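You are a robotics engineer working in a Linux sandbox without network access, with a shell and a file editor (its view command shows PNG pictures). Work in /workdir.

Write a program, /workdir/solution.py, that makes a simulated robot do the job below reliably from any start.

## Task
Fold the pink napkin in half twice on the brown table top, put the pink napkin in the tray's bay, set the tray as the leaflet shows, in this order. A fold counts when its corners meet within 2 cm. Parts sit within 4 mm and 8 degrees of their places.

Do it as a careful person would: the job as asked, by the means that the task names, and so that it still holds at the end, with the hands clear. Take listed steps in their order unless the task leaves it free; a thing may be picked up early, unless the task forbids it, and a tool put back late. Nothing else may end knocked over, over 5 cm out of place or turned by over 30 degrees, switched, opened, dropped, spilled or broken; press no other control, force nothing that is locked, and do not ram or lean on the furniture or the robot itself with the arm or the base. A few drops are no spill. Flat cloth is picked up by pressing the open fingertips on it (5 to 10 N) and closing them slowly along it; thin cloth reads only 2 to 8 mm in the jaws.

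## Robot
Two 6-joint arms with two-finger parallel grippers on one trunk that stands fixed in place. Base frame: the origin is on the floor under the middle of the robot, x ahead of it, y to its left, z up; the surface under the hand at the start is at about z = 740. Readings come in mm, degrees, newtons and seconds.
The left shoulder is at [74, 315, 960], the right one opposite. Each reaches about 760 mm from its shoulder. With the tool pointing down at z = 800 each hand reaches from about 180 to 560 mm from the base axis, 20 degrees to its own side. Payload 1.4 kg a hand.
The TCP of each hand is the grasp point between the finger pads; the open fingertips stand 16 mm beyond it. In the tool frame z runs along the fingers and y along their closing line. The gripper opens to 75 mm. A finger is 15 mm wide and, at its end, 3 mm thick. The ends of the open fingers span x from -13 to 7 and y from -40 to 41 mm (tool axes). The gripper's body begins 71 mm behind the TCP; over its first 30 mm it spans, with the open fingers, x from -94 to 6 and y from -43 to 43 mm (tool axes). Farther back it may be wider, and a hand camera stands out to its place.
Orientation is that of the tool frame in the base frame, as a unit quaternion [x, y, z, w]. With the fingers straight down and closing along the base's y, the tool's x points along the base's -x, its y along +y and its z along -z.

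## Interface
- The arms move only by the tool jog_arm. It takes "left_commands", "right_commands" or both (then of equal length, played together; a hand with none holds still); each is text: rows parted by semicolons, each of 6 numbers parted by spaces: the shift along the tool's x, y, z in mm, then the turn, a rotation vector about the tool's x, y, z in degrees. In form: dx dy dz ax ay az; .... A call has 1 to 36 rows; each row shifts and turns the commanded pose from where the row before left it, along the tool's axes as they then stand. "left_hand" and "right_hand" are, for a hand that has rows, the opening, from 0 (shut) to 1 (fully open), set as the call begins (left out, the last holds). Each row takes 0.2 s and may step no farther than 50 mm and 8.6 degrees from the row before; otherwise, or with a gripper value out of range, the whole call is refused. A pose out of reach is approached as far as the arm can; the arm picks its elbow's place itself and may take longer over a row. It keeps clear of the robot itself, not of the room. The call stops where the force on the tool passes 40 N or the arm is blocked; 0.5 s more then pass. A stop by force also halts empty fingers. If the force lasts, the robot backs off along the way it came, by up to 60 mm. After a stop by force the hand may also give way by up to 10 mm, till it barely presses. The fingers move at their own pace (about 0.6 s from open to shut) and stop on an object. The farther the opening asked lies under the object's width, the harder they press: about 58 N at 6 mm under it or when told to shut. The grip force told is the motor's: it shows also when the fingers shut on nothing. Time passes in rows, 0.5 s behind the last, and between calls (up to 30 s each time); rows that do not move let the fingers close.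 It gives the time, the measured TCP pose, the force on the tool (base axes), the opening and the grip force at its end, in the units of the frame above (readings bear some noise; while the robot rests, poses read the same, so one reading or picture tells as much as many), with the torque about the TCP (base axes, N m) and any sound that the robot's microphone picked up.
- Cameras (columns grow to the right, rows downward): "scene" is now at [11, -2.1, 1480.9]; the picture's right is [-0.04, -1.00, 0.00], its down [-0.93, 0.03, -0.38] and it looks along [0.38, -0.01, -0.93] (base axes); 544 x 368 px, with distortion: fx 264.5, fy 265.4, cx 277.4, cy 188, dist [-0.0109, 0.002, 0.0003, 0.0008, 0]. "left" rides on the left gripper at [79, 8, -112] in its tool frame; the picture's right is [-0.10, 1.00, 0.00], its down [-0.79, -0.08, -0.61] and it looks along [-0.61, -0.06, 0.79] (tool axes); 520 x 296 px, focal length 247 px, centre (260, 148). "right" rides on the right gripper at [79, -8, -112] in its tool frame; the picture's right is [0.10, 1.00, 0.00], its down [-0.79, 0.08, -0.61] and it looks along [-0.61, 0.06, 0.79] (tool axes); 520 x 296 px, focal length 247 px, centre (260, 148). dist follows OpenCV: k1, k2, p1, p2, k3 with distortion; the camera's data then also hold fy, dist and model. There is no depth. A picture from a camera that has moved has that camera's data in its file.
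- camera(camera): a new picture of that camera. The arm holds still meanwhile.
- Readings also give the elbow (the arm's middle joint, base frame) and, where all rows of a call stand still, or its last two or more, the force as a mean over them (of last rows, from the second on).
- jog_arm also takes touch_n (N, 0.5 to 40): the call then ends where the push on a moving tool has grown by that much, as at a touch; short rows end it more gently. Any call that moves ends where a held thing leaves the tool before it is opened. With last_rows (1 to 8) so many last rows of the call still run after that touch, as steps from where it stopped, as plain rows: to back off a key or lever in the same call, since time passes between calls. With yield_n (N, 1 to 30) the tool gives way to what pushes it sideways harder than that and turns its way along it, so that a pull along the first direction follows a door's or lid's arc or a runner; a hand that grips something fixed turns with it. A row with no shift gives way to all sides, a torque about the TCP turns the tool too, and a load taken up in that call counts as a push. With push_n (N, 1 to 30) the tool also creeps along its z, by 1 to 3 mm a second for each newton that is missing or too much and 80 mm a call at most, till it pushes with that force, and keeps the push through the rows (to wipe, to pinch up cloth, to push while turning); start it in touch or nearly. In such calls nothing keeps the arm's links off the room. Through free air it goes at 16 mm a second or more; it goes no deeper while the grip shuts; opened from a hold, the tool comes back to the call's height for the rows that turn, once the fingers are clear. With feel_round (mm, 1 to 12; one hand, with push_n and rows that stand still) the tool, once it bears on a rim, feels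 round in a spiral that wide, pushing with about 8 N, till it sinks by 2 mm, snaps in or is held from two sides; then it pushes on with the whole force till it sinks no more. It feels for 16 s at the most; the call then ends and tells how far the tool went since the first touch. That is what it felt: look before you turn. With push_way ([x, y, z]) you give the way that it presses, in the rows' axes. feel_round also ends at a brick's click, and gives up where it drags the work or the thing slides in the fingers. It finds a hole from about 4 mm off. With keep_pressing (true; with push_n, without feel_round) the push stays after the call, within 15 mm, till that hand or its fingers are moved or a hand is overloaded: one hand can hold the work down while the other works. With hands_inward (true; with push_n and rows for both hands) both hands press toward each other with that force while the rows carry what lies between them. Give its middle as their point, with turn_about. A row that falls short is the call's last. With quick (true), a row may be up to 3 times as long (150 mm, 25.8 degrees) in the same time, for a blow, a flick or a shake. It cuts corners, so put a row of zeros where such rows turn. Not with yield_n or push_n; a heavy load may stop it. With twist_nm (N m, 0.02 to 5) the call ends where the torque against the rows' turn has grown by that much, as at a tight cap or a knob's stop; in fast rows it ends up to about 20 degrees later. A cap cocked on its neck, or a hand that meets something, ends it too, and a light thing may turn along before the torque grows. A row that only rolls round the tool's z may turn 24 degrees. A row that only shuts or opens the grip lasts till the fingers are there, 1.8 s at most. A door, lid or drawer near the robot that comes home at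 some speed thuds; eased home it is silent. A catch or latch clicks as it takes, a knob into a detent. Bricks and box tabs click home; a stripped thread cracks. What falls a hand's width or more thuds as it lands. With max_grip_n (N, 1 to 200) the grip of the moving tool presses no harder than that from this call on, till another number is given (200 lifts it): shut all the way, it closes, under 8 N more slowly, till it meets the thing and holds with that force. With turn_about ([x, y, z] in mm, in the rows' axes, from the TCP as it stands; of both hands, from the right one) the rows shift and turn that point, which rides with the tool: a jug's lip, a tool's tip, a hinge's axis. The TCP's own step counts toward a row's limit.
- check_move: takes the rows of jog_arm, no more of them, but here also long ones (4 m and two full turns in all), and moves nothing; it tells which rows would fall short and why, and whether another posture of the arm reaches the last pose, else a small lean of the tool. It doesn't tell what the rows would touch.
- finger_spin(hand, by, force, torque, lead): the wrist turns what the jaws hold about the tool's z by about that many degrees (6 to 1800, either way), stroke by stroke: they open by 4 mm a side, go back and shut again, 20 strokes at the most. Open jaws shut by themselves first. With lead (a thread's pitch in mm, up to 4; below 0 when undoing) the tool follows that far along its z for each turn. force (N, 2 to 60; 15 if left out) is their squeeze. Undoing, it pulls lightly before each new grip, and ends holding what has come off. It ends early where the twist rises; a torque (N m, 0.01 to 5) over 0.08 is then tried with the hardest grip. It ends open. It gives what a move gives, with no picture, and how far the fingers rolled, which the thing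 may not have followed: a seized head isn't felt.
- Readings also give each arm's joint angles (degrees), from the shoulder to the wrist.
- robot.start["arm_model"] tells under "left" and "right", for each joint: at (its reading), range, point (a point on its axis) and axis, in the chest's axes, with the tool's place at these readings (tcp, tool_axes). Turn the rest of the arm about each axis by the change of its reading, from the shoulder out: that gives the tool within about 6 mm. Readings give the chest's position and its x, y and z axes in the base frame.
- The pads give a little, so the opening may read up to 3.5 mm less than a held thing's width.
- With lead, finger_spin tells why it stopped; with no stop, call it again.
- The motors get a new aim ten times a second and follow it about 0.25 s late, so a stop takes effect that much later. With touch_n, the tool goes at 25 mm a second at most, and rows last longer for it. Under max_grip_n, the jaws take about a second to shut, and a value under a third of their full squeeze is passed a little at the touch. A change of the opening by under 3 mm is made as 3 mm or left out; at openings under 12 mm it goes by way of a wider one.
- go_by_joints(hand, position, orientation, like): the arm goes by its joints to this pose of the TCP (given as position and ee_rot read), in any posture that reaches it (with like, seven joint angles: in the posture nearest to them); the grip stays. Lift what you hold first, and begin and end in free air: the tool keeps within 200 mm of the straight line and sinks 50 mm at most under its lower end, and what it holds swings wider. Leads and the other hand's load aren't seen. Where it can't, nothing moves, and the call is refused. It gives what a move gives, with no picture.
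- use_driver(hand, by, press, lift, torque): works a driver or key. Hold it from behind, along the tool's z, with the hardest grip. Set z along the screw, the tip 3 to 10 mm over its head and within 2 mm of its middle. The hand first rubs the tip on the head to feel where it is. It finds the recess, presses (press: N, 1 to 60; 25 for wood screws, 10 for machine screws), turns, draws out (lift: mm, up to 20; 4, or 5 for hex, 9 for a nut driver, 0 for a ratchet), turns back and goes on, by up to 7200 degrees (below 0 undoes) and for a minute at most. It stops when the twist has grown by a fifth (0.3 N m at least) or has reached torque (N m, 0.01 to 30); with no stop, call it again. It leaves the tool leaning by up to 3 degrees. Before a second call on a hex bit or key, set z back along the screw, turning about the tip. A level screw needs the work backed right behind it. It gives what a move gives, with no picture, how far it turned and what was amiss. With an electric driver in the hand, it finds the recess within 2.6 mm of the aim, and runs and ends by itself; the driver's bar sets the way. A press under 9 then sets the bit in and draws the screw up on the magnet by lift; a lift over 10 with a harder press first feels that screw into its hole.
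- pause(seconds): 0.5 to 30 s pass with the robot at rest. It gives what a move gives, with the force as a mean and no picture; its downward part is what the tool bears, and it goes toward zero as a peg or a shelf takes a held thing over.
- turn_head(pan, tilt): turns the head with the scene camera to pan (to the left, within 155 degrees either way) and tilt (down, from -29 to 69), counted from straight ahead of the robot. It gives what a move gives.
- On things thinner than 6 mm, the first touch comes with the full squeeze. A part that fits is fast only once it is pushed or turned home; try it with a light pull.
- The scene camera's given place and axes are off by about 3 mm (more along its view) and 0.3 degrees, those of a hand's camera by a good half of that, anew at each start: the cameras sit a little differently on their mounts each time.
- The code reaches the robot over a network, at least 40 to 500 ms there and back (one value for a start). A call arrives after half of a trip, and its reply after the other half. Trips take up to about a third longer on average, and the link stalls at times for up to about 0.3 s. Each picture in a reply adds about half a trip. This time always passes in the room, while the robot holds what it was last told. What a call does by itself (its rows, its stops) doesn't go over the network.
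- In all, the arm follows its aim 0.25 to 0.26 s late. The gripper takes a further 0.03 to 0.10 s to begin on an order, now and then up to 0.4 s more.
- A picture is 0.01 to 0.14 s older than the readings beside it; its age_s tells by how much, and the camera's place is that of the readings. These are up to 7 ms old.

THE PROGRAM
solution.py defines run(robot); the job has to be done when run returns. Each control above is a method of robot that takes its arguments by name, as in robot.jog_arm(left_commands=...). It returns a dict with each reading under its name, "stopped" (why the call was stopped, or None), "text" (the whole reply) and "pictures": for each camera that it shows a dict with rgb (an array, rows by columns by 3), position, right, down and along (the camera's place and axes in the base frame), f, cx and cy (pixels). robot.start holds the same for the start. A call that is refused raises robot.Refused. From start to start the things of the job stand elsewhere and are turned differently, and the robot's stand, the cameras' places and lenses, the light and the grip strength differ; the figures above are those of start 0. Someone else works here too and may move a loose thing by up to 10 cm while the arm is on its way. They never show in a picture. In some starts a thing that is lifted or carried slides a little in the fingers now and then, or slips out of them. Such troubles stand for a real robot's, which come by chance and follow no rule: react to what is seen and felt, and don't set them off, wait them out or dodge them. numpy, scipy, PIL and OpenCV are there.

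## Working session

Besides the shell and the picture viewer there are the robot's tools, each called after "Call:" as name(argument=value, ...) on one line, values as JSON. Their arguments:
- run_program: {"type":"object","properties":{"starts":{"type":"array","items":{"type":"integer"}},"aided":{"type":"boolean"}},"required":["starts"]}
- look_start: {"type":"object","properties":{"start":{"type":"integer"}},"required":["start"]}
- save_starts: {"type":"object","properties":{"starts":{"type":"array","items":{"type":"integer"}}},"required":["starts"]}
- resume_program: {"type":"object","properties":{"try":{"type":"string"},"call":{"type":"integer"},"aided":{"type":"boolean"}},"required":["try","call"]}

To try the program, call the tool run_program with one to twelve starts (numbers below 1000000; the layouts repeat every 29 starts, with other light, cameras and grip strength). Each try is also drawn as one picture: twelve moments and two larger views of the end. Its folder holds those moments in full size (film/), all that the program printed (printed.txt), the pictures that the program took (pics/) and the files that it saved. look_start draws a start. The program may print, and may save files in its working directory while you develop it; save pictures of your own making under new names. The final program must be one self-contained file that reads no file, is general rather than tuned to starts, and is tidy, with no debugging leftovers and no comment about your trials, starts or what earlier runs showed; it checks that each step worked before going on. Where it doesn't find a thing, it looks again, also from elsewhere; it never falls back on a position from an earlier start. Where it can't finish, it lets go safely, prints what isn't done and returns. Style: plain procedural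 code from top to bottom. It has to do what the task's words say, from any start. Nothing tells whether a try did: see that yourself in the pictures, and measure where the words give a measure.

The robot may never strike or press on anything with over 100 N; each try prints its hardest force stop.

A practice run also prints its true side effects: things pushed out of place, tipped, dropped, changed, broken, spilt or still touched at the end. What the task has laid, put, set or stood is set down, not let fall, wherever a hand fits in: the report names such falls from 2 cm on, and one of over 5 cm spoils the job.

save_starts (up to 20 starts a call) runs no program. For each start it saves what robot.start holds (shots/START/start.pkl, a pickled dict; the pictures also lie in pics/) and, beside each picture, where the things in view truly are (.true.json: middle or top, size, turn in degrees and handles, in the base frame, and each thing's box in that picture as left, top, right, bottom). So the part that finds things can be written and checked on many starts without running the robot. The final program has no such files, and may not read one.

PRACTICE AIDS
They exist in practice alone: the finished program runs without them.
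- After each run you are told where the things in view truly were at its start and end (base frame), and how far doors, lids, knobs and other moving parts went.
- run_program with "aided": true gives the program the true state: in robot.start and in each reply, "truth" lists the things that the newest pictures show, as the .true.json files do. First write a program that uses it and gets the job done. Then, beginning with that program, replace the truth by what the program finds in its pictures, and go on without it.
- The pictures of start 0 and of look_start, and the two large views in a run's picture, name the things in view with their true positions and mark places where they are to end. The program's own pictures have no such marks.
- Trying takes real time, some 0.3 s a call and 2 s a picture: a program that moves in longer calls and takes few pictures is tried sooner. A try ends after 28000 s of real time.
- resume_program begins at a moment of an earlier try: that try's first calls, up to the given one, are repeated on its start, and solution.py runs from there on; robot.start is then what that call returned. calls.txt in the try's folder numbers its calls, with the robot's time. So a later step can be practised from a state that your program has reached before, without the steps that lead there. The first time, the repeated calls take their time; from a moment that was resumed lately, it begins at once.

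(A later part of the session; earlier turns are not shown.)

```bash
cd /workdir/dev; cat src/60_main.py; cat devwrap.py; cat t69* t70* t54* | head -150; ls
```

```text
# ---------------------------------------------------------------- the job

def put_aside(hand):
    """Set the load down on the table, at a spot where the hand has room, or else where it is."""
    load = ARM[hand].load
    if foot(hand)[2] < TABLE + 110 and ground_at(foot(hand)[None])[0]:
        glide(hand, raised(tool(hand), TABLE + 115 - 55 * (load.kind != 'rose') - foot(hand)[2]), 6, free=False)
    spots = np.vstack([free_spots(load.thing, relay_point())[:4], free_spots(load.thing, foot(hand), 200)[:4]])
    for goals in [shift(spots)] * (load.kind != 'rose') + [lying_poses(load.thing, spots)]:
        tools, rating, _ = best_poses(hand, load.thing, goals, inv(load.pose), load.width + 8, [12, 25])
        for pose in tools[rating > 0][np.argsort(-rating[rating > 0])[:9:4]]:
            if travel(hand, raised(pose, 16)):
                return set_down(hand, pose @ load.pose)
    lower(hand, tool(hand), tool(hand)[2, 3] - TABLE)
    release(hand, load_pose(hand))


def free_hands():
    """After a mishap: set down what is still held, and take both hands up."""
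    take_readings(WORLD.robot.pause(seconds=1))
    for arm in ARM.values():
        arm.push = np.zeros(3)
        if arm.load and not holds_load(arm):
            arm.load = None
    empty = [hand for hand in SIDE if ARM[hand].load is None]
    hanging = {hand: line(tool(hand), raised(tool(hand), TABLE + 40 - fingertips(hand)[2]), 9) for hand in empty
               if holds_cloth(hand) and ARM[hand].squeeze > 5 and fingertips(hand)[2] > TABLE + 50}
    if hanging:
        follow(hanging, free=False)
    for hand in empty:
        if tool(hand)[2, 3] < TABLE + 220:
            let_go(hand, 16)
    for hand in set(SIDE) - set(empty):
        travel(OTHER[hand], parking_pose(OTHER[hand]))
        put_aside(hand)
    park_both()


def persist(action, attempts=8):
    """Do a step, and try it again after a mishap."""
    for attempt in range(attempts):
        try:
            if attempt:
                free_hands()
                survey(anew=attempt % 2 == 0)
            return action()
        except Mishap as mishap:
            print('A mishap: %s.' % mishap)
            dbg('MISHAP', mishap)  # DEV
            last = mishap
    raise last


def with_room(cloth_step):
    """A step on the napkin. Where the hands lack room, more is cleared away; at last they lean farther."""
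    def action():
        pitches = np.array([0, -6, 10, -14, -25, 20, -35, 30])
        for margin, count in ((30, 3), (55, 4), (85, 4), (85, 6), (85, 8)):
            try:
                clear_around_napkin(margin)
                return cloth_step(pitches[:count])
            except Crowded as crowded:
                dbg('CROWDED', margin)  # DEV
                last = crowded
        raise last
    return action


def halve(axis, fold):
    """Fold the napkin, unless it is folded along this axis already, and make sure that it is."""
    def is_folded():
        return napkin_frame(find_napkin())[1 + axis] < 0.65 * NAPKIN

    if not is_folded():
        fold()
        if not is_folded():
            raise Mishap('the napkin has not stayed folded')


def get_ready():
    """Find everything on the table, and the errors of both arms."""
    start_arms(WORLD.robot.start)
    rise_from_start()
    for pan, tilt in ((0, 60), (-10, 64), (8, 56), (0, 67)):
        take_readings(WORLD.robot.turn_head(pan=pan, tilt=tilt))
        scene = look('scene')
        if find_fittings(scene):
            break
    else:
        raise Mishap('the tray is not to be seen')
    find_things([scene], [])
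    for hand in SIDE:
        if not any(calibrate(hand, find_napkin()) for _ in range(3)):
            raise Mishap('the %s camera does not agree with the head camera' % hand)
        if hand == 'left':
            survey(anew=True)


def run(robot):
    WORLD.robot = robot
    jobs = [('turn the napkin over', with_room(turn_napkin_over)),
            ('fold it', lambda: halve(X, with_room(first_fold))),
            ('fold it again', lambda: halve(Y, second_fold)),
            ('put it in the bay', put_napkin_in_bay)]
    jobs += [('set the ' + step.kind, lambda step=step: set_part(step)) for step in STEPS]
    done = 0
    try:
        get_ready()
        checkpoint(0)  # DEV
        for _, action in jobs:
            persist(action)
            done += 1
            checkpoint(done)  # DEV
    except Mishap as mishap:
        print('Stopped, because %s. Not done: %s.' % (mishap, ', '.join(name for name, _ in jobs[done:])))
    for _ in range(3):
        try:
            return free_hands()
        except Mishap as mishap:
            print('A mishap while letting go: %s.' % mishap)

# ================= DEV
import pickle, time, copy, traceback
np.set_printoptions(precision=1,suppress=True,linewidth=170)
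class Stop(Exception): pass
CAP=1e9;STOP=99;START=None
LOG=[];TRUTH={};LASTT=[]
class Proxy:
    def __init__(s,r):
        s.r=r;s.start=r.start;s.Refused=r.Refused;s.n=0;s.note('start',{},dict(r.start))
    def note(s,name,kw,r):
        r={k:v for k,v in r.items()}
        if 'clock' in r: s.last=r
        if r.get('truth'): LASTT[:]=r['truth']
        for t in r.get('truth') or []:
            k=t['name'].split()[-1];c=t.get('centre',t.get('top'))
            if k=='flute':
                ks=[q for q in ('flute','flute2') if q in TRUTH]
                d=[norm(np.subtract(TRUTH[q]['centre'],c)) for q in ks]
                k=ks[int(np.argmin(d))] if d and (min(d)<60 or len(d)==2) else ('flute2' if d else 'flute')
            TRUTH[k]=t
        LOG.append((name,kw,r,copy.deepcopy(ARM)))
    def __getattr__(s,name):
        def f(**kw):
            if s.last['clock']>CAP: raise Stop()
            s.n+=1
            try: r=getattr(s.r,name)(**kw)
            except s.Refused as e:
                s.n-=1;LOG.append((name,kw,{'refused':str(e)},None));dbg('REFUSED',name,str(e)[:150]);raise
            s.note(name,kw,r)
            if r.get('stopped'): dbg('STOPPED',r['stopped'],{k:v for k,v in kw.items() if 'comm' not in k})
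            return r
        return f
DBG=[]
def dbg(*a):
    DBG.append('#%d t%.0f '%(WORLD.robot.n,WORLD.robot.last['clock'])+' '.join(('%.1f'%x if isinstance(x,float) else str(x)) for x in a))
def checkpoint(tag):
    if START is not None and isinstance(tag,int) and tag<=START: return
    w={k:v for k,v in vars(WORLD).items() if k!='robot'}
    pickle.dump((WORLD.robot.n,ARM,w,TRUTH),open('ck_%s.pkl'%tag,'wb'));dbg('CHECKPOINT',tag)
    if tag in (1,2,3,4,10): r4('NAP%d'%tag)
    if tag==STOP: look('scene');raise Stop()
def truth_world():
    WORLD.things=[]
    for k,t in TRUTH.items():
        kind=k.rstrip('2');c=np.array(t.get('centre',t.get('top')))
        if kind in PROFILE:
            WORLD.things.append(Record(kind=kind,pose=shift(c)@turn(Z,t['yaw'])@turn(Y,t['tilt'])@shift([0,0,-height_of(kind)/2])))
        if kind=='tray': WORLD.tray=shift([*c[:2],TABLE])@turn(Z,t['yaw']+90)
        if kind=='leaflet': WORLD.leaflet=shift([*c[:2],TABLE])@turn(Z,t['yaw']+90)@shift([-96,0,0])
_run=globals().get('run')
def run(robot):
    WORLD.robot=Proxy(robot)
    if START is not None:
        global get_ready,persist
        _persist=persist;n=[0]
        def get_ready(): restore()
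        def persist(a,*k):
            n[0]+=1
            if n[0]>START: return _persist(a,*k)
    try: (globals().get('body') or _run)(WORLD.robot)
    except Stop: pass
    except Exception: dbg('EXC',*[l.strip()[:110] for l in traceback.format_exc().split('\n') if l.strip() and not set(l.strip())<=set('~^')][-3:])
    finally:
        pickle.dump(LOG,open('log.pkl','wb'));open('dbg.txt','w').write('\n'.join(DBG)+'\n')
LAYOUT={(603,378):0,(278,215):1,(583,229):2,(562,297):3,(503,307):4,(424,164):5,(528,261):6,(493,328):7,(749,272):8,(621,155):9,(356,279):10,(326,409):11,(502,239):12,(342,347):13,(661,153):14,(300,249):15,(758,259):16,(437,183):17,(525,255):18,(363,192):19,(657,259):20,(432,391):21,(733,363):22,(296,235):23,(618,318):24,(591,390):25,(444,197):26,(335,436):27,(672,304):28}
def layout():
    c=TRUTH['bottle']['centre'][:2];return LAYOUT[min(LAYOUT,key=lambda k:norm(np.subtract(k,c)))]
def nap(tag=''):
    t=TRUTH['napkin'];c=np.array(t['own_corners']);dbg(tag,'NAP',c.astype(int).tolist(),'top',t['top_z'],'open',t['lies_open']);return c
def restore():
    import base64
    st=WORLD.robot.start;cks=[pickle.loads(base64.b64decode(c)) for c in CK]
    n,arm,w,t=min(cks,key=lambda c:sum(norm(place_of(chain(h,c[1][h].joints)[-1])-st[h+'_position']) for h in SIDE) if 'left_position' in st else 0)
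    for a in arm.values():
        pass
    ARM.update(arm);vars(WORLD).update(w);TRUTH.update(t);WORLD.robot.n=n
def gaps(tag=''):
    T=nap(tag);d=norm(T[:,None,:2]-T[None,:,:2],axis=-1);dbg('GAPS',d[np.triu_indices(4,1)].round())
def C(): return np.array(TRUTH['napkin']['own_corners']) if AIDED() else np.zeros((4,3))
def r4(tag):
    if not AIDED(): return dbg(tag,[ARM[h].width for h in SIDE])
    c=C();r=c-c[0];d=norm(c[:,None]-c[None],axis=-1)
    s=('c3',r[3].astype(int),'c1',r[1].astype(int),'c2-c1',(c[2]-c[1]).astype(int)) if d.max()>100 else ('x',r[:,0].astype(int),'y',r[:,1].astype(int),'z',r[:,2].astype(int),'MAX',d.max())
    dbg(tag,'c0',c[0].astype(int),*s,'top',TRUTH['napkin']['top_z']-740,[ARM[h].width for h in SIDE])

def true_c(kind,near):
    c=[t for t in LASTT if t['name'].split()[-1]==kind]
    return min(c,key=lambda t:norm(np.subtract(t['centre'],near))) if c else None
def tell_left(thing,pose,agree,seat):
    t=true_c(thing.kind,middle_of(thing)) if AIDED() else None
    o=['left',thing.kind,'%.2f'%agree,I(place_of(thing.pose-pose))]
    if t is not None: o+=['true',I(np.array(t['centre'])-middle_of(Record(kind=thing.kind,pose=pose))),'t%d'%t['tilt']]
    dbg(*o)
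def AIDED(): return bool(TRUTH)
def tell_things():
    o=[]
    for t in WORLD.things:
        if t.seat is None:
            c=middle_of(t);d=min([norm((np.array(u['centre'])-c)[:2]) for k,u in TRUTH.items() if k.rstrip('2')==t.kind],default=-1)
            o.append('%s%s %d/%d %s'%(t.kind[:2],'' if upright(t) else '_',100*t.score,100*t.agree,('%d'%d if d<9 else '!!%d'%d)))
    dbg(len(WORLD.things),' | '.join(o))
def show_plan(thing,p):
    dbg('plan',p.hand,thing.kind,'h%d p%d w%d'%(p.grip[2,3],round(np.degrees(np.arccos(-p.grip[2,2]))),p.width),I(place_of(p.take)[:2]),'to',I(place_of(p.goal)[:2]),'room %d'%p.room)
def true_hole(step):
    T=TRUTH['tray'];return place_of(shift([*T['centre'][:2],TABLE])@turn(Z,T['yaw']+90)@shift([HOLE_X,HOLES[step.hole][0],8+step.rim]))
def true_rel(step):
    est=load_pose('right');h=height_of(step.kind)/2
    t=true_c(step.kind,place_of(est)+h*UP)
    if t is None: return np.full(3,99.),-1
    return np.array(t['centre'])-h*est[:3,2]-true_hole(step),t['tilt']
def I(v): return ','.join('%d'%round(x) for x in v)
def tell_aim(step,mouth,ahead):
    if not AIDED(): return
    rel,tilt=true_rel(step);dbg('AIM err',I(foot('right')-mouth-step.beyond*ahead-rel),'t%d'%tilt)
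def tell_depth(tag,step,mouth,aim=None):
    o='%s %d'%(tag,mouth[2]-foot('right')[2])
    if aim is not None: o+='[%s]'%I((foot('right')-place_of(aim))[:2])
    if AIDED() and LOOKS:
        look('right');rel,tilt=true_rel(step);o+='(%s t%d)'%(I(rel),tilt)
    dbg('D',o)
LOOKS=False
PEEP=False
def peep(tag):
    if PEEP: look('right');dbg('PEEP',tag)
from off import *
import glob,re,os
# t69.py cols "regex of dbg tag" offset-choice runs... : right-camera pictures just before the line
ims=[]
tags=sys.argv[2].split(',')
for pat in sys.argv[3:]:
  for d in sorted(glob.glob('../runs/'+pat)):
    run=os.path.basename(d);txt=open(d+'/dbg.txt').read();vs=views(run,'right')
    for tag in tags:
        tag,k=tag.split(':')
        m=re.findall(r'#(\d+) t\d+ '+tag,txt)
        if len(m)<=int(k) : ims.append(np.zeros((296,520,3),np.uint8));continue
        v=[v for v in vs if v.n<=int(m[int(k)])][-1]
        im=bgr(v,1)
        if v.truth:
            c=np.array([t for t in v.truth if t['name'].endswith('napkin')][0]['own_corners']);dots(im,project(v,c),1,(255,0,0),2)
        cv2.putText(im,run[1:3]+' '+run[9:]+' '+tag,(2,12),0,.45,(0,255,0),1);ims.append(im)
mont(ims,int(sys.argv[1]),'/tmp/m.png')
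import glob,re,sys,numpy as np
def nums(s): return np.array([float(x) for x in re.findall(r'-?\d+\.?\d*',re.sub(r'c\d(-c\d)?','',s))])
print('run    | var | holds L y, R x y | w | end-guess | tipsR tipsL | landed c1 | NAP3 x, y, z  MAX top')
for d in sorted(sum((glob.glob('../runs/'+g) for g in sys.argv[1:]),[])):
    L=[l.split(' ',2)[2] for l in open(d+'/dbg.txt').read().split('\n') if l.count(' ')>2]
    e=[i for i,l in enumerate(L) if l.startswith('NAP3')]
    if not e: continue
    def last(tag):
        c=[l for l in L[:e[0]+1] if l.startswith(tag+' ')];return c[-1][len(tag):] if c else ''
    n2=nums(last('NAP2'))
    if len(n2)>12 and max(abs(n2[3]),abs(n2[9]))>8: continue
    n3=nums(last('NAP3'));en=last('end');t=nums(last('tips'));la=nums(last('landed'));h=nums(en.split('holds')[-1]) if 'holds' in en else np.zeros(4)
    eg=nums(en.split(' c [')[0]);eg=(eg[:2]-eg[3:5]) if len(eg)>=5 else [99,99]
    if len(t)<6: t=np.zeros(6)
    o='%s %3s|%s|%2d %3d %2d|%.1f %.1f|%3d %3d|%3d %3d %2d %4d %3d %2d|'%(d[9:11],d[17:],last('VAR'),h[1],h[2],h[3],*la[-2:],*eg,*t[:6])
    if len(n3)>17: o+='%3d %3d %2d| x %3d %3d  y %3d %3d %3d z %2d | %2d t%d %s'%(la[4],la[8],la[12],n3[4],n3[5],n3[8],n3[9],n3[10],max(n3[12:14]),n3[15],n3[16],'!!' if n3[15]>19 else '')
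    else: o+=' SPLIT'
    print(o)
from off import *
import glob,re,os
# rectified scene views after given checkpoints: t54.py tag glob...
tag=sys.argv[1];ims=[]
for pat in sys.argv[2:]:
  for d in sorted(glob.glob('../runs/'+pat)):
    run=os.path.basename(d);txt=open(d+'/dbg.txt').read()
    m=re.findall(r'#(\d+) t\d+ %s c0'%tag,txt)
    if not m: continue
    n=int(m[-1])
    vs=[v for v in views(run,'scene') if v.n>=n]
    if not vs: continue
    v=vs[0];c=np.array([t for t in v.truth if t['name'].endswith('napkin')][0]['own_corners']);mid=(c.max(0)+c.min(0))[:2]/2+[15,0]
    g=cells(mid-[190,190],mid+[190,190],1)[::-1,::-1]+4*UP
    im=sample(v.rgb,project(v,g))[...,::-1]
    im=np.clip((im-60)*1.4,0,255).astype(np.uint8).copy();cv2.putText(im,run[1:3]+' '+run[9:],(2,12),0,.45,(0,255,0),1)
    for p in c: cv2.circle(im,(int(mid[1]+190-p[1]),int(mid[0]+190-p[0])),2,(255,0,0),-1)
    ims.append(im)
mont(ims,4,'/tmp/m.png')
from off import *
import glob,re,os
# rectified scene views after given checkpoints: t54.py tag glob...
tag=sys.argv[1];ims=[]
for pat in sys.argv[2:]:
  for d in sorted(glob.glob('../runs/'+pat)):
    run=os.path.basename(d);txt=open(d+'/dbg.txt').read()
    m=re.findall(r'#(\d+) t\d+ %s '%tag,txt)
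    if not m: continue
    n=int(m[0])
    vs=[v for v in views(run,'scene') if v.n>=n]
    if not vs: continue
    v=vs[0];c=np.array([t for t in v.truth if t['name'].endswith('napkin')][0]['own_corners']);mid=(c.max(0)+c.min(0))[:2]/2+[15,0]
    g=cells(mid-[190,190],mid+[190,190],1)[::-1,::-1]+4*UP
    im=sample(v.rgb,project(v,g))[...,::-1]
    im=np.clip((im-60)*1.4,0,255).astype(np.uint8).copy();cv2.putText(im,run[1:3]+' '+run[9:],(2,12),0,.45,(0,255,0),1)
    for p in c: cv2.circle(im,(int(mid[1]+190-p[1]),int(mid[0]+190-p[0])),2,(255,0,0),-1)
    ims.append(im)
mont(ims,4,'/tmp/m.png')
a.py
b.py
boxcal.py
build.sh
cal.pkl
cal.py
cal2.py
data.py
devwrap.py
e1.py
e2.py
e3.py
e4.py
e5.py
e6.py
e7.py
ef.py
exp.sh
flips.pkl
g_left.png
g_right.png
head.py
ins.sh
kin.py
kin0.py
lg.py
lib.py
m.png
mont.py
none.py
off.py
old_40_napkin.py
ortho.py
params.py
partsdev.py
pick.py
see.sh
src
src_065
src_066
src_068
src_069
src_070
src_074
st.py
t.py
t10.py
t11.py
t12.py
t13.py
t14.py
t2.py
t20.py
t21.py
t22.py
t23.py
t24.py
t25.py
t26.py
t27.py
t28.py
t29.py
t3.py
t4.py
t40.py
t41.py
t42.py
t43.py
t44.py
t45.py
t46.py
t47.py
t48.py
t49.py
t5.py
t50.py
t51.py
t52.py
t53.py
t54.py
t54b.py
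t55.py
t56.py
t57.py
t58.py
t59.py
t6.py
t60.py
t61.py
t62.py
t63.py
t64.py
t65.py
t66.py
t67.py
t68.py
t69.py
t7.py
t70.py
t8.py
t9.py
t_cal.py
t_cal2.py
t_gap.py
t_k.py
t_k2.py
tab.py
x1.py
x10.py
x10h.py
x11.py
x12.py
x13.py
x14.py
x15.py
x16.py
x16h.py
x17.py
x18.py
x19.py
x2.py
x20.py
x21.py
x21h.py
x22h.py
x23h.py
x24.py
x25.py
x26.py
x27.py
x3.py
x30.py
x31.py
x32.py
x33.py
x4.py
x40.py
x41.py
x42.py
x5.py
x6.py
x7.py
x8.py
x9.py
```

```bash
cd /workdir/dev; cat src/30_vision.py src/38_survey.py
```

```text
# ---------------------------------------------------------------- pictures

def camera_pose(view, errors):
    return true_pose(view.camera, view.joints, errors) @ shift(errors[9:]) @ view.mount


def project(view, points, pose=None):
    local = carried(inv(view.pose if pose is None else pose), points.reshape(-1, 3))
    flat = local[:, :2] / np.maximum(local[:, 2:], 1)
    flat = flat * (1 + view.bulge * np.minimum((flat ** 2).sum(1, keepdims=True), 3))
    return (flat * view.focal + view.centre).reshape(points.shape[:-1] + (2,))


def on_plane(view, pixels, height, pose=None):
    """Where the rays of these pixels meet a level plane."""
    pose = view.pose if pose is None else pose
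    flat = (pixels - view.centre) / view.focal
    flat = flat / (1 + view.bulge * (flat ** 2).sum(-1, keepdims=True))
    rays = flat @ pose[:3, :2].T + pose[:3, 2]
    return place_of(pose) + rays * (height - pose[2, 3]) / np.minimum(rays[..., 2:], -0.02)


def sample(image, pixels, outside=0.0):
    count = pixels.size // 2
    grid = np.resize(pixels.astype(np.float32), (count // 1000 + 1, 1000, 2))
    values = cv2.remap(image.astype(np.float32), grid, None, cv2.INTER_LINEAR,
                       borderMode=cv2.BORDER_CONSTANT, borderValue=(outside,) * 4)
    return values.reshape((-1,) + image.shape[2:])[:count].reshape(pixels.shape[:-1] + image.shape[2:])


def covered(view, point_sets, grow=0):
    """The mask of the convex hulls of these point sets."""
    mask = np.zeros(view.rgb.shape[:2], np.uint8)
    for points in point_sets:
        pixels = np.clip(project(view, points), -3000, 3000).round().astype(np.int32)
        cv2.fillConvexPoly(mask, cv2.convexHull(pixels), 1)
    return cv2.dilate(mask, np.ones((2 * grow + 1,) * 2, np.uint8)) > 0


def look(camera):
    """A picture with its camera's true pose and a mask of what the own fingers hide."""
    raw = WORLD.robot.camera(camera=camera)['pictures'][camera]
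    pose = shift(raw['position'])
    pose[:3, :3] = np.transpose([raw['right'], raw['down'], raw['along']])
    view = Record(camera=camera, rgb=np.asarray(raw['rgb'], np.float32), pose=pose,
                  focal=np.array([raw['f'], raw.get('fy', raw['f'])]),
                  centre=np.array([raw['cx'], raw['cy']]), bulge=raw.get('dist', [0])[0])
    view.hidden = np.zeros(view.rgb.shape[:2], bool)
    if camera in ARM:
        arm = ARM[camera]
        view.joints, view.mount = arm.joints, inv(chain(camera, arm.joints)[-1]) @ pose
        view.pose = camera_pose(view, arm.errors)
        fingers = [finger_points(arm.width, side) for side in (1, -1)]
        pieces = [points[abs(points[:, 2] - z) < 7] for points in fingers for z in FINGER[1:, 0] + 6]
        pieces.append(np.array(list(product((-88, 8), (-50, 50), (-62, -90)))))
        view.hidden = covered(view, [carried(tool(camera), points) for points in pieces], 5)
    for hand in set(SIDE) - {camera}:
        points, radii = body_points(hand, tool(hand), ARM[hand].width)
        depths = carried(inv(view.pose), points)[:, 2]
        mask = view.hidden.astype(np.uint8)
        for pixel, radius, depth in zip(project(view, points), radii + 7, depths):
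            if depth > 40:
                cv2.circle(mask, tuple(int(v) for v in pixel), int(radius * view.focal[0] / depth), 1, -1)
        view.hidden = mask > 0
    return view


def find_edges(view, image, pixels, normals, reach, blocked=None, rising=None):
    """Along each normal, where the image rises most steeply, and by how much a pixel.

    In an image of several planes any change counts, except at the pixels marked as rising.
    """
    steps = np.arange(-reach - 0.5, reach + 0.51, 0.25)
    spots = pixels[:, None] + steps[:, None] * normals[:, None]
    values = sample(image, spots)
    slopes = values[:, 4:] - values[:, :-4]
    if image.ndim == 3:
        slopes = np.where(rising[:, None], slopes.sum(-1), norm(slopes, axis=-1))
    best = slopes.argmax(1)
    good = sample(view.hidden if blocked is None else blocked, spots, 1.0).max(1) == 0
    good &= (best > 0) & (best < slopes.shape[1] - 1)
    return pixels + steps[2:-2][best, None] * normals, slopes.max(1) * good


def tints(view, blur=0.8):
    """Log ratios of red to green and of blue to green, and the log brightness."""
    logs = np.log(cv2.GaussianBlur(view.rgb, (0, 0), blur) + 4)
    return np.dstack([logs[..., 0] - logs[..., 1], logs[..., 2] - logs[..., 1], logs.mean(-1)])


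# ---------------------------------------------------------------- the napkin's outline

def true_tints(view):
    """Tints against the robot's own grey, which fills the foot of every picture."""
    colours = tints(view)
    return np.moveaxis(colours - np.median(colours[-30:, 200:320], (0, 1)), -1, 0)


def napkin_mask(view):
    red, blue, bright = true_tints(view)
    pink = (red + blue > 0.14) & (blue > -0.07) & (red > 0.07) & (red < 0.62) & (bright > 0.2) & ~view.hidden
    pink = cv2.morphologyEx(pink.astype(np.uint8), cv2.MORPH_OPEN, np.ones((3, 3)))
    count, labels, stats, _ = cv2.connectedComponentsWithStats(pink, connectivity=4)
    sizes = stats[1:, cv2.CC_STAT_AREA]
    return np.isin(labels, 1 + np.flatnonzero(sizes > max(150, 0.08 * sizes.max(initial=0))))


def napkin_edge(view):
    """Pixels along the napkin's outline, in order. Seen from the head, the arms may cross it."""
    mask = napkin_mask(view)
    contours = cv2.findContours(mask.astype(np.uint8), cv2.RETR_EXTERNAL, cv2.CHAIN_APPROX_NONE)[0]
    if not contours:
        return np.zeros((0, 2))
    pixels = np.vstack(contours)[:, 0].astype(float)
    rise = np.gradient(cv2.GaussianBlur(mask.astype(np.float32), (0, 0), 2))
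    inward = unit(sample(np.dstack(rise[::-1]), pixels))
    image = cv2.GaussianBlur(view.rgb[..., 0] + view.rgb[..., 2], (0, 0), 0.7)
    pixels, steep = find_edges(view, image, pixels, inward, 3)
    red, blue, _ = true_tints(view)
    on_wood = sample(red - blue, pixels - 3 * inward) > 0.17
    at_edge = gap_to_edge(on_plane(view, pixels, TABLE)) < 25
    return pixels[(steep > 0.35 * np.percentile(steep, 80) + 3) & (on_wood | at_edge | (view.camera in ARM))]


# ---------------------------------------------------------------- calibration

def outline_field(outline):
    """A function that gives the signed distance of points from a closed outline."""
    middle = outline.mean(0)[:2]
    mask = np.zeros((1400, 1400), np.uint8)
    cv2.fillPoly(mask, [((outline[:, :2] - middle) * 32 + 700 * 16).round().astype(np.int32)], 1, shift=4)
    field = cv2.distanceTransform(1 - mask, cv2.DIST_L2, 0) - cv2.distanceTransform(mask, cv2.DIST_L2, 0)
    field = cv2.GaussianBlur(field.astype(float) / 2, (0, 0), 4)
    return lambda points: map_coordinates(
        field, ((points[:, :2] - middle) * 2 + 700).T[::-1], order=1, mode='nearest')


def fit_errors(hand, views, outline):
    """Fit the arm's errors so that its views of the napkin agree with the head camera's.

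    The head camera's outline is coarse, so it may swell as a whole and at each of some knots.
    """
    field, middle, knots = outline_field(outline), outline.mean(0), np.arange(0, 360, 12)
    spread = np.r_[np.full(6, 3.0), 6, 6, 4, np.full(3, 1.7), 2.0, np.full(len(knots), 0.8)]

    def misses(guess):
        gaps = []
        for view in views:
            points = on_plane(view, view.edge, TABLE + 1.5, camera_pose(view, guess[:12]))
            swell = guess[12] + np.interp(heading(points - middle), knots, guess[13:], period=360)
            sharpness = 100 * (view.pose[2, 3] - TABLE) / ((points - place_of(view.pose)) ** 2).sum(1)
            gaps.append((field(points) - swell) * sharpness)
        return np.r_[np.concatenate(gaps), 0.4 * guess / spread]

    guess = np.zeros(len(spread))
    for scale in (10, 3, 1, 0.3):
        guess = least_squares(lambda g: soften(misses(g), scale, len(spread)), guess,
                              x_scale=spread, ftol=1e-3, max_nfev=25).x
    return guess[:12], 3 * np.median(abs(misses(guess)[:-len(spread)]))


def soften(misses, scale, priors=0):
    """Residuals whose squares give a Cauchy loss; the last ones, the priors, stay as they are."""
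    soft = np.sign(misses) * scale * np.sqrt(np.log1p((misses / scale) ** 2))
    return np.where(np.arange(len(misses)) < len(misses) - priors, soft, misses)


def peek(hand, target, yaw=0, pitch=5, roll=0, distance=360, room=45, slant=31):
    """A picture from about this side that has the target at a slant to the fingers."""
    tries = np.array(list(product((0, -20, 20, -45, 45), (0, 10, 20, 30, 45, -10), (0, 50, 100, 160, -40))))
    back = CAMERA + (distance + tries[:, 2:]) * turn(Y, -slant)[:3, 2]
    poses = tool_pose(target, bearing(hand, target) + yaw + tries[:, 0], pitch + tries[:, 1], roll) @ shift(-back)
    cost = abs(tries) @ [1, 1, 0.2]
    usable = (clearance(hand, poses) > room) & (leeway(hand, poses) > 7)
    for pose in poses[usable][cost[usable].argsort()][:3]:
        if travel(hand, pose, rooms=(room, 0.7 * room), **{hand + '_hand': 1.0}):
            return look(hand)
    return None


def calibrate(hand, outline):
    """Find the arm's errors from pictures of the flat napkin."""
    middle, views = (outline.max(0) + outline.min(0)) / 2, []
    for side in ((0, 5, 0), (45, 25, 0), (0, 35, 0), (-45, 25, 0), (0, 15, -60), (0, -15, 0), (0, 15, 60)):
        view = peek(hand, middle, *side)
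        if view:
            view.edge = napkin_edge(view)[::3]
            views += [view] * (len(view.edge) > 40)
    if len(views) < 4:
        return False
    ARM[hand].errors, miss = fit_errors(hand, views, outline)
    dbg('cal', hand, len(views), ARM[hand].errors, 'miss %.2f' % miss)  # DEV
    return miss < 1.5



# ---------------------------------------------------------------- finding the things

# Coloured bands of the things: the tints against the table's, and from what height to what height.
BANDS = {'bottle': [((-0.44, -0.04, -0.38), 50, 122), ((0.11, -0.3, 0.0), 138, 182)],
         'sleeve': [((0.33, -0.04, -0.3), 30, 44)],
         'vase': [((-0.29, 0.22, 0.15), 12, 78)],
         'block': [((0.04, -0.18, 0.25), 25, 43)],
         'flute': [((-0.21, 0.16, -0.55), 118, 118)],
         'rose': [((0.55, 0.2, -0.15), 106, 110), ((-0.3, -0.03, -0.15), 4, 90)]}
LYING_BANDS = {**BANDS, 'sleeve': [((0.25, -0.04, 0.0), 8, 40)],
               'flute': [((-0.15, 0.09, 0.47), 12, 106)]}
KINDS = ('bottle', 'sleeve', 'vase', 'block', 'flute', 'flute', 'rose')


def table_cells(size):
    return cells(WORLD.table[:2] - TABLE_HALF + 12, WORLD.table[:2] + TABLE_HALF - 12, size).reshape(-1, 3)


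def likeness(view, colour):
    """How much each pixel has this colour, from 0 for the table's own colour to 1."""
    if not hasattr(view, 'tints'):
        spots = table_cells(12)
        pixels = project(view, spots[gap_to_fittings(spots + 5 * UP) > 10])[None]
        bare = sample(view.hidden | napkin_mask(view), pixels, 1.0)[0] == 0
        view.tints = tints(view)
        if bare.sum() > 12:
            WORLD.wood[view.camera] = np.median(sample(view.tints, pixels)[0][bare], 0)
        view.tints -= WORLD.wood.get(view.camera, WORLD.wood['scene'])
    weights = np.array([1, 1, 0.3])
    return np.clip(1.2 - 1.3 * norm((view.tints - colour) * weights, axis=-1) / norm(colour * weights), 0, 1)


def colour_scores(views, kind, poses):
    """How well the pictures show a thing's colours at each pose, and other colours beside it."""
    axes, total = poses[:, None, :3, 2], 0
    bands = (BANDS if poses[0, 2, 2] > 0.8 else LYING_BANDS)[kind]
    for colour, low, high in bands:
        z = np.linspace(low, high, int((high - low) / 16) + 1 + (high > low))[:, None]
        middles, radius, found, seen = place_of(poses)[:, None] + z * axes, radius_at(kind, z), 0, 0
        for view in views:
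            side = unit(np.cross(axes, place_of(view.pose) - middles))
            ways = np.array([0 * side, side, -side, np.cross(side, axes), np.cross(axes, side)])
            inside = project(view, middles + 0.55 * radius * ways)
            beside = project(view, middles + (radius + 7) * ways[1:3])
            image = likeness(view, colour) * ~view.hidden
            weight = 1 - sample(view.hidden, inside, 1.0).mean(0)
            found += (sample(image, inside).mean(0) - 0.8 * weight * sample(image, beside).mean(0)).mean(1)
            seen += weight.mean(1)
        total += found / (seen + 0.3)
    return total / len(bands)


def lying_pose(kind, point, yaw, along=0.5):
    """A thing on its side with its top toward a heading and this share of its length over a point."""
    slope = {'rose': 7.0, 'flute': 3.0}.get(kind, 0.0)
    rest = 9.5 if kind == 'rose' else max(radius for _, radius in PROFILE[kind])
    middle = point + (0.5 - along) * height_of(kind) * level(yaw) + rest * UP
    return shift(middle) @ turn(Z, yaw) @ turn(Y, 90 - slope) @ shift([0, 0, -height_of(kind) / 2])


def lying_candidates(views, kind, spots):
    """Poses on the side that have the first coloured band where that colour shows most."""
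    colour, low, high = LYING_BANDS[kind][0]
    along = (low + high) / 2 / height_of(kind)
    lifted = spots + radius_at(kind, (low + high) / 2) * UP
    shown = sum(sample(likeness(view, colour) * ~view.hidden, project(view, lifted)) for view in views)
    spots = spots[np.argsort(-shown)[:250]]
    return np.concatenate([lying_pose(kind, spots, yaw, along) for yaw in np.arange(0.0, 360, 6)])


def surface_points(thing):
    heights = np.linspace(0, height_of(thing.kind), int(height_of(thing.kind) / 12) + 2)[:, None, None]
    return carried(thing.pose, radius_at(thing.kind, heights) * level(np.arange(0, 360, 30)) + heights * UP)


def hide(view, things):
    """The view with these things masked."""
    slices = [rings[k:k + 2].reshape(-1, 3) for rings in map(surface_points, things) for k in range(len(rings) - 1)]
    return Record(**{**vars(view), 'hidden': view.hidden | covered(view, slices, 1)})


def middle_of(thing):
    return place_of(thing.pose @ shift([0, 0, height_of(thing.kind) / 2]))


def upright(thing):
    return thing.pose[2, 2] > 0.8


def loose_things():
    return [thing for thing in WORLD.things if thing.seat is None]


def forget(thing):
    WORLD.things = [other for other in WORLD.things if other is not thing]


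def refit(views, thing, off=7):
    """Fit a thing that rests on the table or, less evenly, on the tray. Gives how well its outline agrees."""
    rough = ground_at(surface_points(thing)).any()
    spread = [off, off, 2 + 4 * rough, 0.5 + 4 * rough, 0.5 + 4 * rough, 0.5 if upright(thing) else 5]
    pose, agree = fit_thing(views, thing, thing.pose, spread, shift(middle_of(thing)))
    if agree > 0.3:
        thing.pose = pose
    return agree


def search(views, kind, spots):
    """The thing that the pictures show best. One that has been upset may lie on its side."""
    choices = [] if kind == 'rose' else [shift(spots)]
    if kind == 'rose' or (WORLD.surveyed and kind != 'block'):
        choices.append(lying_candidates(views, kind, spots))
    found = []
    for poses in choices:
        scores = colour_scores(views, kind, poses)
        thing = Record(kind=kind, pose=poses[scores.argmax()], score=scores.max(), seat=None, agree=0, shown=0)
        found.append(thing)
        if kind in ('flute', 'sleeve') and not upright(thing):
            reversed_pose = nudged(thing.pose, shift(middle_of(thing)), np.array([0, 0, 0, 0, 0, 180.0]))
            found.append(Record(**{**vars(thing), 'pose': reversed_pose}))
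    for thing in found * (kind != 'block'):
        thing.agree = np.nan_to_num(refit(views, thing))
    return max(found, key=lambda thing: thing.score + thing.agree)


def find_things(views, known):
    """Add what is missing to the things known, the clearest first. Gives whether all were seen."""
    WORLD.things, kinds, views = list(known), list(KINDS), [hide(view, known) for view in views]
    for thing in known:
        kinds.remove(thing.kind)
    for kind in kinds:
        spots = table_cells(4)
        if WORLD.surveyed and kind != 'block':
            spots += ground_at(spots)[:, None] * UP
        above = spots + (20 if WORLD.surveyed else 10) * UP
        gaps = [gap_to_fittings(above)] + [gap_to_thing(thing, above) for thing in WORLD.things]
        thing = search(views, kind, spots[np.min(gaps, 0) > (-4 if kind == 'rose' else 4)])
        if thing.score > (0.4 if upright(thing) else 0.2):
            WORLD.things.append(thing)
            views = [hide(view, [thing]) for view in views]
    return len(WORLD.things) == len(KINDS)


def showing(view, thing):
    """How well a picture shows a thing at or just beside its place."""
    beside = cells((-8, -8), (8, 8), 4).reshape(-1, 3) - TABLE * UP
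    return colour_scores([view], thing.kind, shift(beside) @ thing.pose).max()


def find_tray_again(scene):
    tray, agree = fit_tray(scene, WORLD.tray, hide(scene, WORLD.things).hidden)
    if agree > 70:
        WORLD.tray = levelled(tray)
    else:
        find_fittings(scene)
    for thing in WORLD.things:
        if thing.seat is not None:
            thing.pose = WORLD.tray @ thing.seat


def tours(known):
    """Lists of (target, yaw, pitch) for closer looks: at what has been found anew, then all over."""
    if known and len(WORLD.things) == len(KINDS):
        yield [(middle_of(thing), yaw, pitch) for thing in WORLD.things[len(known):]
               for yaw, pitch in ((0, -10), (50, 25), (-50, 25))]
    for stops in (((-250, 355, 0, -10), (0, 335, 0, 0), (-170, 5, 0, 0)),
                  ((-130, 315, 50, 20), (-130, 235, -50, 20)),
                  ((-100, -250, 0, 10), (-100, -350, 45, 25))):
        yield [(WORLD.table + [x, y, 30], yaw, pitch) for x, y, yaw, pitch in stops]


def survey(anew=False):
    """Look whether all stands where it was, and find what does not from several sides."""
    park_both()
    scene = look('scene')
    find_tray_again(scene)
    doubted = [kind for kind in KINDS if anew and (kind != 'block' or not WORLD.surveyed)]
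    known = [thing for thing in WORLD.things if thing.seat is not None
             or (thing.kind not in doubted and showing(scene, thing) > 0.5 * thing.shown - 0.05)]
    if len(known) < len(KINDS):
        dbg('survey lost', *['%s %.2f/%.2f' % (t.kind[:2], showing(scene, t), t.shown) for t in WORLD.things if known and not any(t is k for k in known)])  # DEV
        views = [scene]
        find_things(views, known)
        for tour in tours(known):
            for target, yaw, pitch in tour:
                hand = 'left' if target[1] > WORLD.table[1] - 150 else 'right'
                views += filter(None, [peek(hand, target, yaw, pitch, distance=400, slant=24)])
            park_both()
            if find_things(views, known):
                break
        tell_things()  # DEV
    WORLD.surveyed = True
    for thing in WORLD.things:
        thing.shown = showing(scene, thing)
```

```bash
cd /workdir/dev; python3 t70.py '075*' ; python3 t54.py NAP3 '075*'; ls ../runs | tail -14
```

```text
run    | var | holds L y, R x y | w | end-guess | tipsR tipsL | landed c1 | NAP3 x, y, z  MAX top
75 263||24 -28 29|1.9 1.9|  4  -1|-24 -29 12 -122 -53 27| -5 -37 36| x  -1   0  y   0  -3  -6 z  3 |  6 t26 
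75 265||31 -27 26|1.5 2.3| -2   3|-22 -26 11 -121 -52 25|  9 -19 26| x   5  10  y   4   1  -4 z  1 | 11 t27 
75 273||30 -30 29|1.9 2.2|  9   0|-21 -29  9 -116 -50 23| -1 -34 31| x  -5   4  y -13 -14  -6 z 31 | 35 t42 !!
75 280||32 -32 29|1.9 2.2| 14   1|-38 -24  8 -129 -51 23|-22 -32 31| x -20 -15  y   8   1  -3 z -2 | 21 t27 !!
75 282||34 -28 28|1.8 2.1| -3   2|-22 -21 15 -124 -37 25| -6 -28 32| x -10  -5  y   7   7  -9 z 13 | 22 t33 !!
75 285||27 -29 30|1.8 2.1|  2   1|-20 -42  9 -121 -59 23| -2 -37 30| x   3   3  y   0  -2  -4 z  5 |  7 t34 
75 292||31 -29 29|2.0 2.0| -4   0|-33 -29 11 -129 -54 27| -4 -37 36| x  -3  -2  y -19 -19  -8 z 32 | 37 t41 !!
75 294||32 -29 27|1.8 2.0|  1  -2|-29 -35 13 -120 -54 27| -7 -35 36| x  -6  -4  y   2   1  -8 z  1 | 10 t23 
75 302||31 -28 27|1.8 2.0| -2   1|-28 -25 11 -131 -46 22|  0 -27 28| x  -1   4  y   3   6  -4 z  1 | 10 t28 
75 309||23 -25 25|1.8 1.6| 19  -6| -5 -24 13 -118 -49 24| SPLIT
75 311||35 -28 27|1.9 2.2|  0   5|-26 -24 18 -125 -47 27| -1 -28 32| x  -4   3  y   8   4  -6 z  2 | 15 t26 
75 314||33 -28 25|1.8 2.1|  2   4|-29 -27 14 -122 -57 25| 11 -24 35| x   3  10  y  11   3  -7 z  4 | 19 t27 
074_start225
074_start226
075_start263
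075_start265
075_start273
075_start280
075_start282
075_start285
075_start292
075_start294
075_start302
075_start309
075_start311
075_start314
```

View /tmp/m.png

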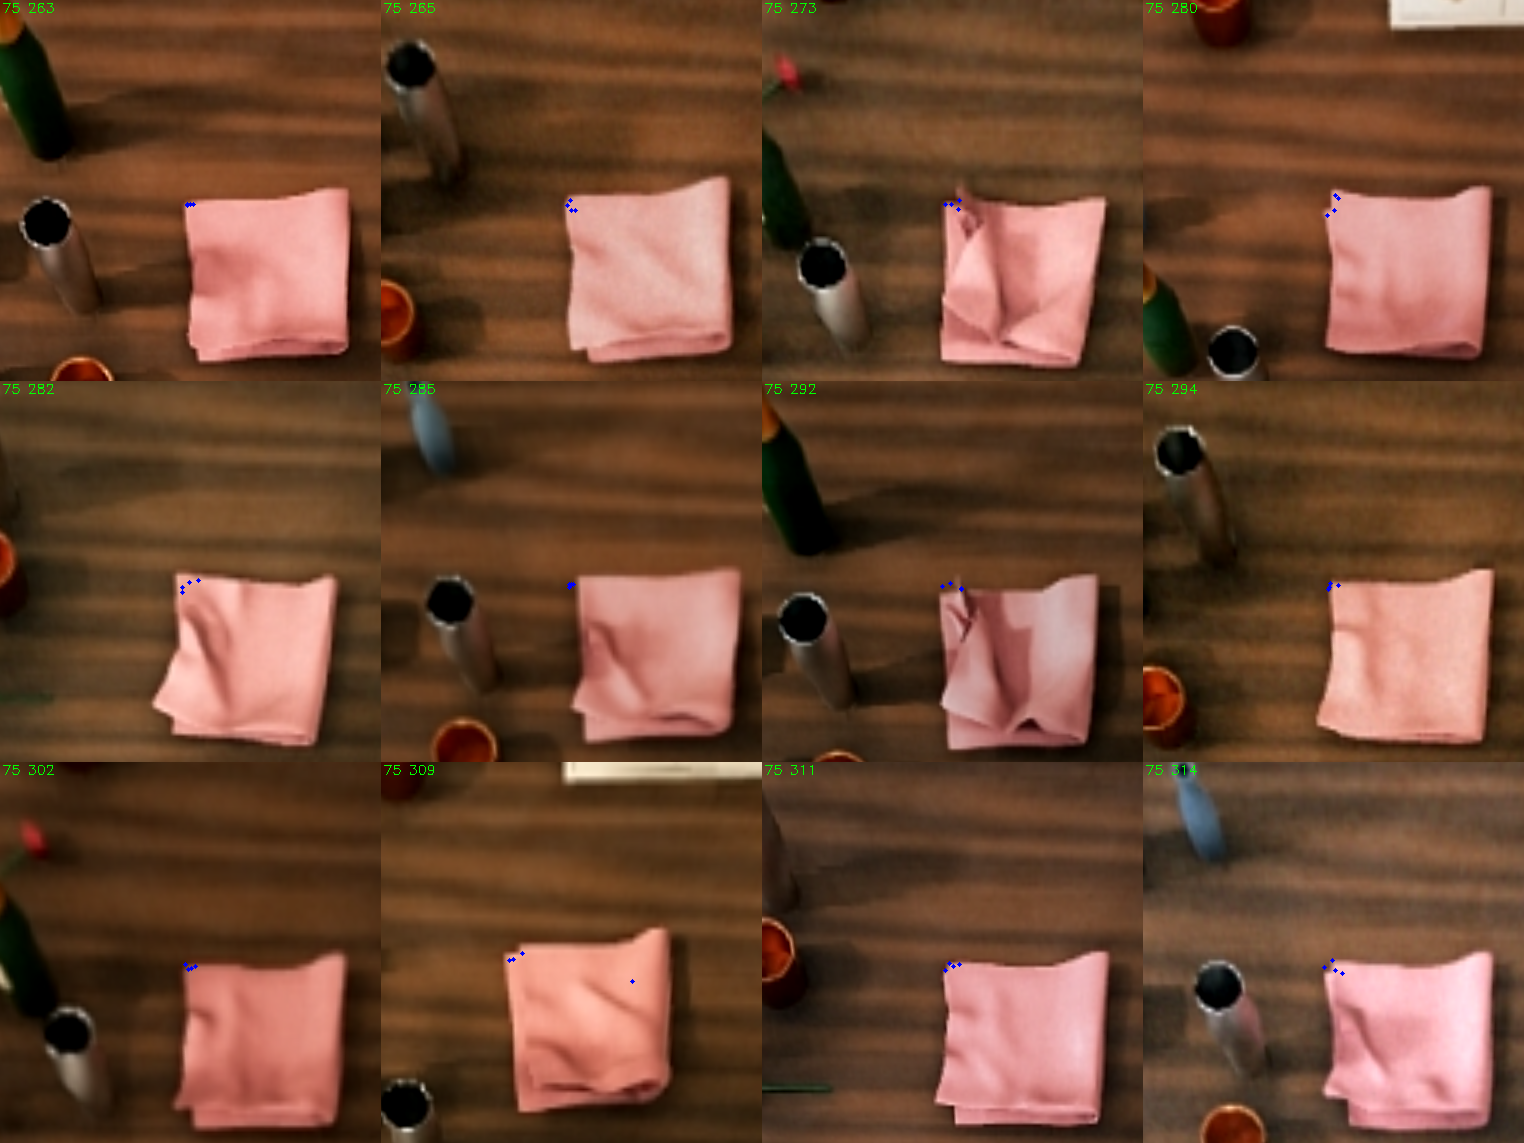

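```bash
cd /workdir/dev; for v in 065 066 068 069 070 074; do echo == $v; grep -n "draw_off\|CORNER_HOLD =" src_$v/40_napkin.py | tail -7; done; python3 t69.py 4 "PEEP under:0,end :0,NAP3:0,PEEP under:1" 075_start273 075_start292 075_start282 075_start263 075_start309
```

```text
== 065
7:CREASE_HOLD, CORNER_HOLD = np.array([16.0, 36, 0]), np.array([126.0, 20, 0])
144:def lift_and_lay(paths, width, draw_off):
156:    follow({hand: lines([path[-1], shift(draw_off) @ path[-1], shift(draw_off + 45 * UP) @ path[-1]], 8)
== 066
115:def draw_off(width, ways):
216:    draw_off(16, {hand: ([12, 0, 3], [12, 0, 48]) for hand in SIDE})
234:    draw_off(16, {hand: ([-30, 0, 3], [-30, 0, 48]) for hand in SIDE})
240:CREASE_HOLD, CORNER_HOLD = np.array([16.0, 36, 0]), np.array([126.0, 20, 0])
360:    draw_off(14, {'left': (-32 * across + 8 * UP, -36 * across + 50 * UP),
== 068
115:def draw_off(width, ways):
216:    draw_off(16, {hand: ([12, 0, 3], [12, 0, 48]) for hand in SIDE})
234:    draw_off(16, {hand: ([-30, 0, 3], [-30, 0, 48]) for hand in SIDE})
240:CREASE_HOLD, CORNER_HOLD = np.array([16.0, 36, 0]), np.array([126.0, 20, 0])
365:    draw_off(14, {'left': (-32 * across + 8 * UP, -36 * across + 50 * UP)})
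370:        draw_off(24, {'right': (11 * UP, 50 * UP)})
== 069
120:def draw_off(width, ways):
232:    draw_off(16, {hand: ([12, 0, 3], [12, 0, 48]) for hand in SIDE})
250:    draw_off(16, {hand: ([-30, 0, 3], [-30, 0, 48]) for hand in SIDE})
257:CREASE_HOLD, CORNER_HOLD = np.array([16.0, 36, 0]), np.array([-28.0, 22, 0])
400:    draw_off(14, {'left': (-32 * across + 8 * UP, -36 * across + 50 * UP)})
402:    draw_off(24, {'right': (11 * UP, 50 * UP)})
446:    draw_off(16, {'right': (-28 * crease[:3, 1] + 8 * UP, -30 * crease[:3, 1] + 60 * UP)})  # DEV
== 070
121:def draw_off(width, ways):
232:    draw_off(16, {hand: ([12, 0, 3], [12, 0, 48]) for hand in SIDE})
250:    draw_off(16, {hand: ([-30, 0, 3], [-30, 0, 48]) for hand in SIDE})
257:CREASE_HOLD, CORNER_HOLD = np.array([16.0, 36, 0]), np.array([-28.0, 22, 0])
401:    draw_off(14, {'left': (-32 * across + 8 * UP, -36 * across + 50 * UP)})
403:    draw_off(24, {'right': (11 * UP, 50 * UP)})
== 074
121:def draw_off(width, ways):
232:    draw_off(16, {hand: ([12, 0, 3], [12, 0, 48]) for hand in SIDE})
267:    draw_off(16, {hand: ([-30, 0, 3], [-30, 0, 48]) for hand in SIDE})
274:CREASE_HOLD, CORNER_HOLD = np.array([16.0, 36, 0]), np.array([-28.0, 22, 0])
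403:    draw_off(14, {'left': (-32 * across + 8 * UP, -36 * across + 50 * UP)})
405:    draw_off(24, {'right': (11 * UP, 50 * UP)})
440:    draw_off(BITE[1], {'right': (12 * UP, 60 * UP)})
```

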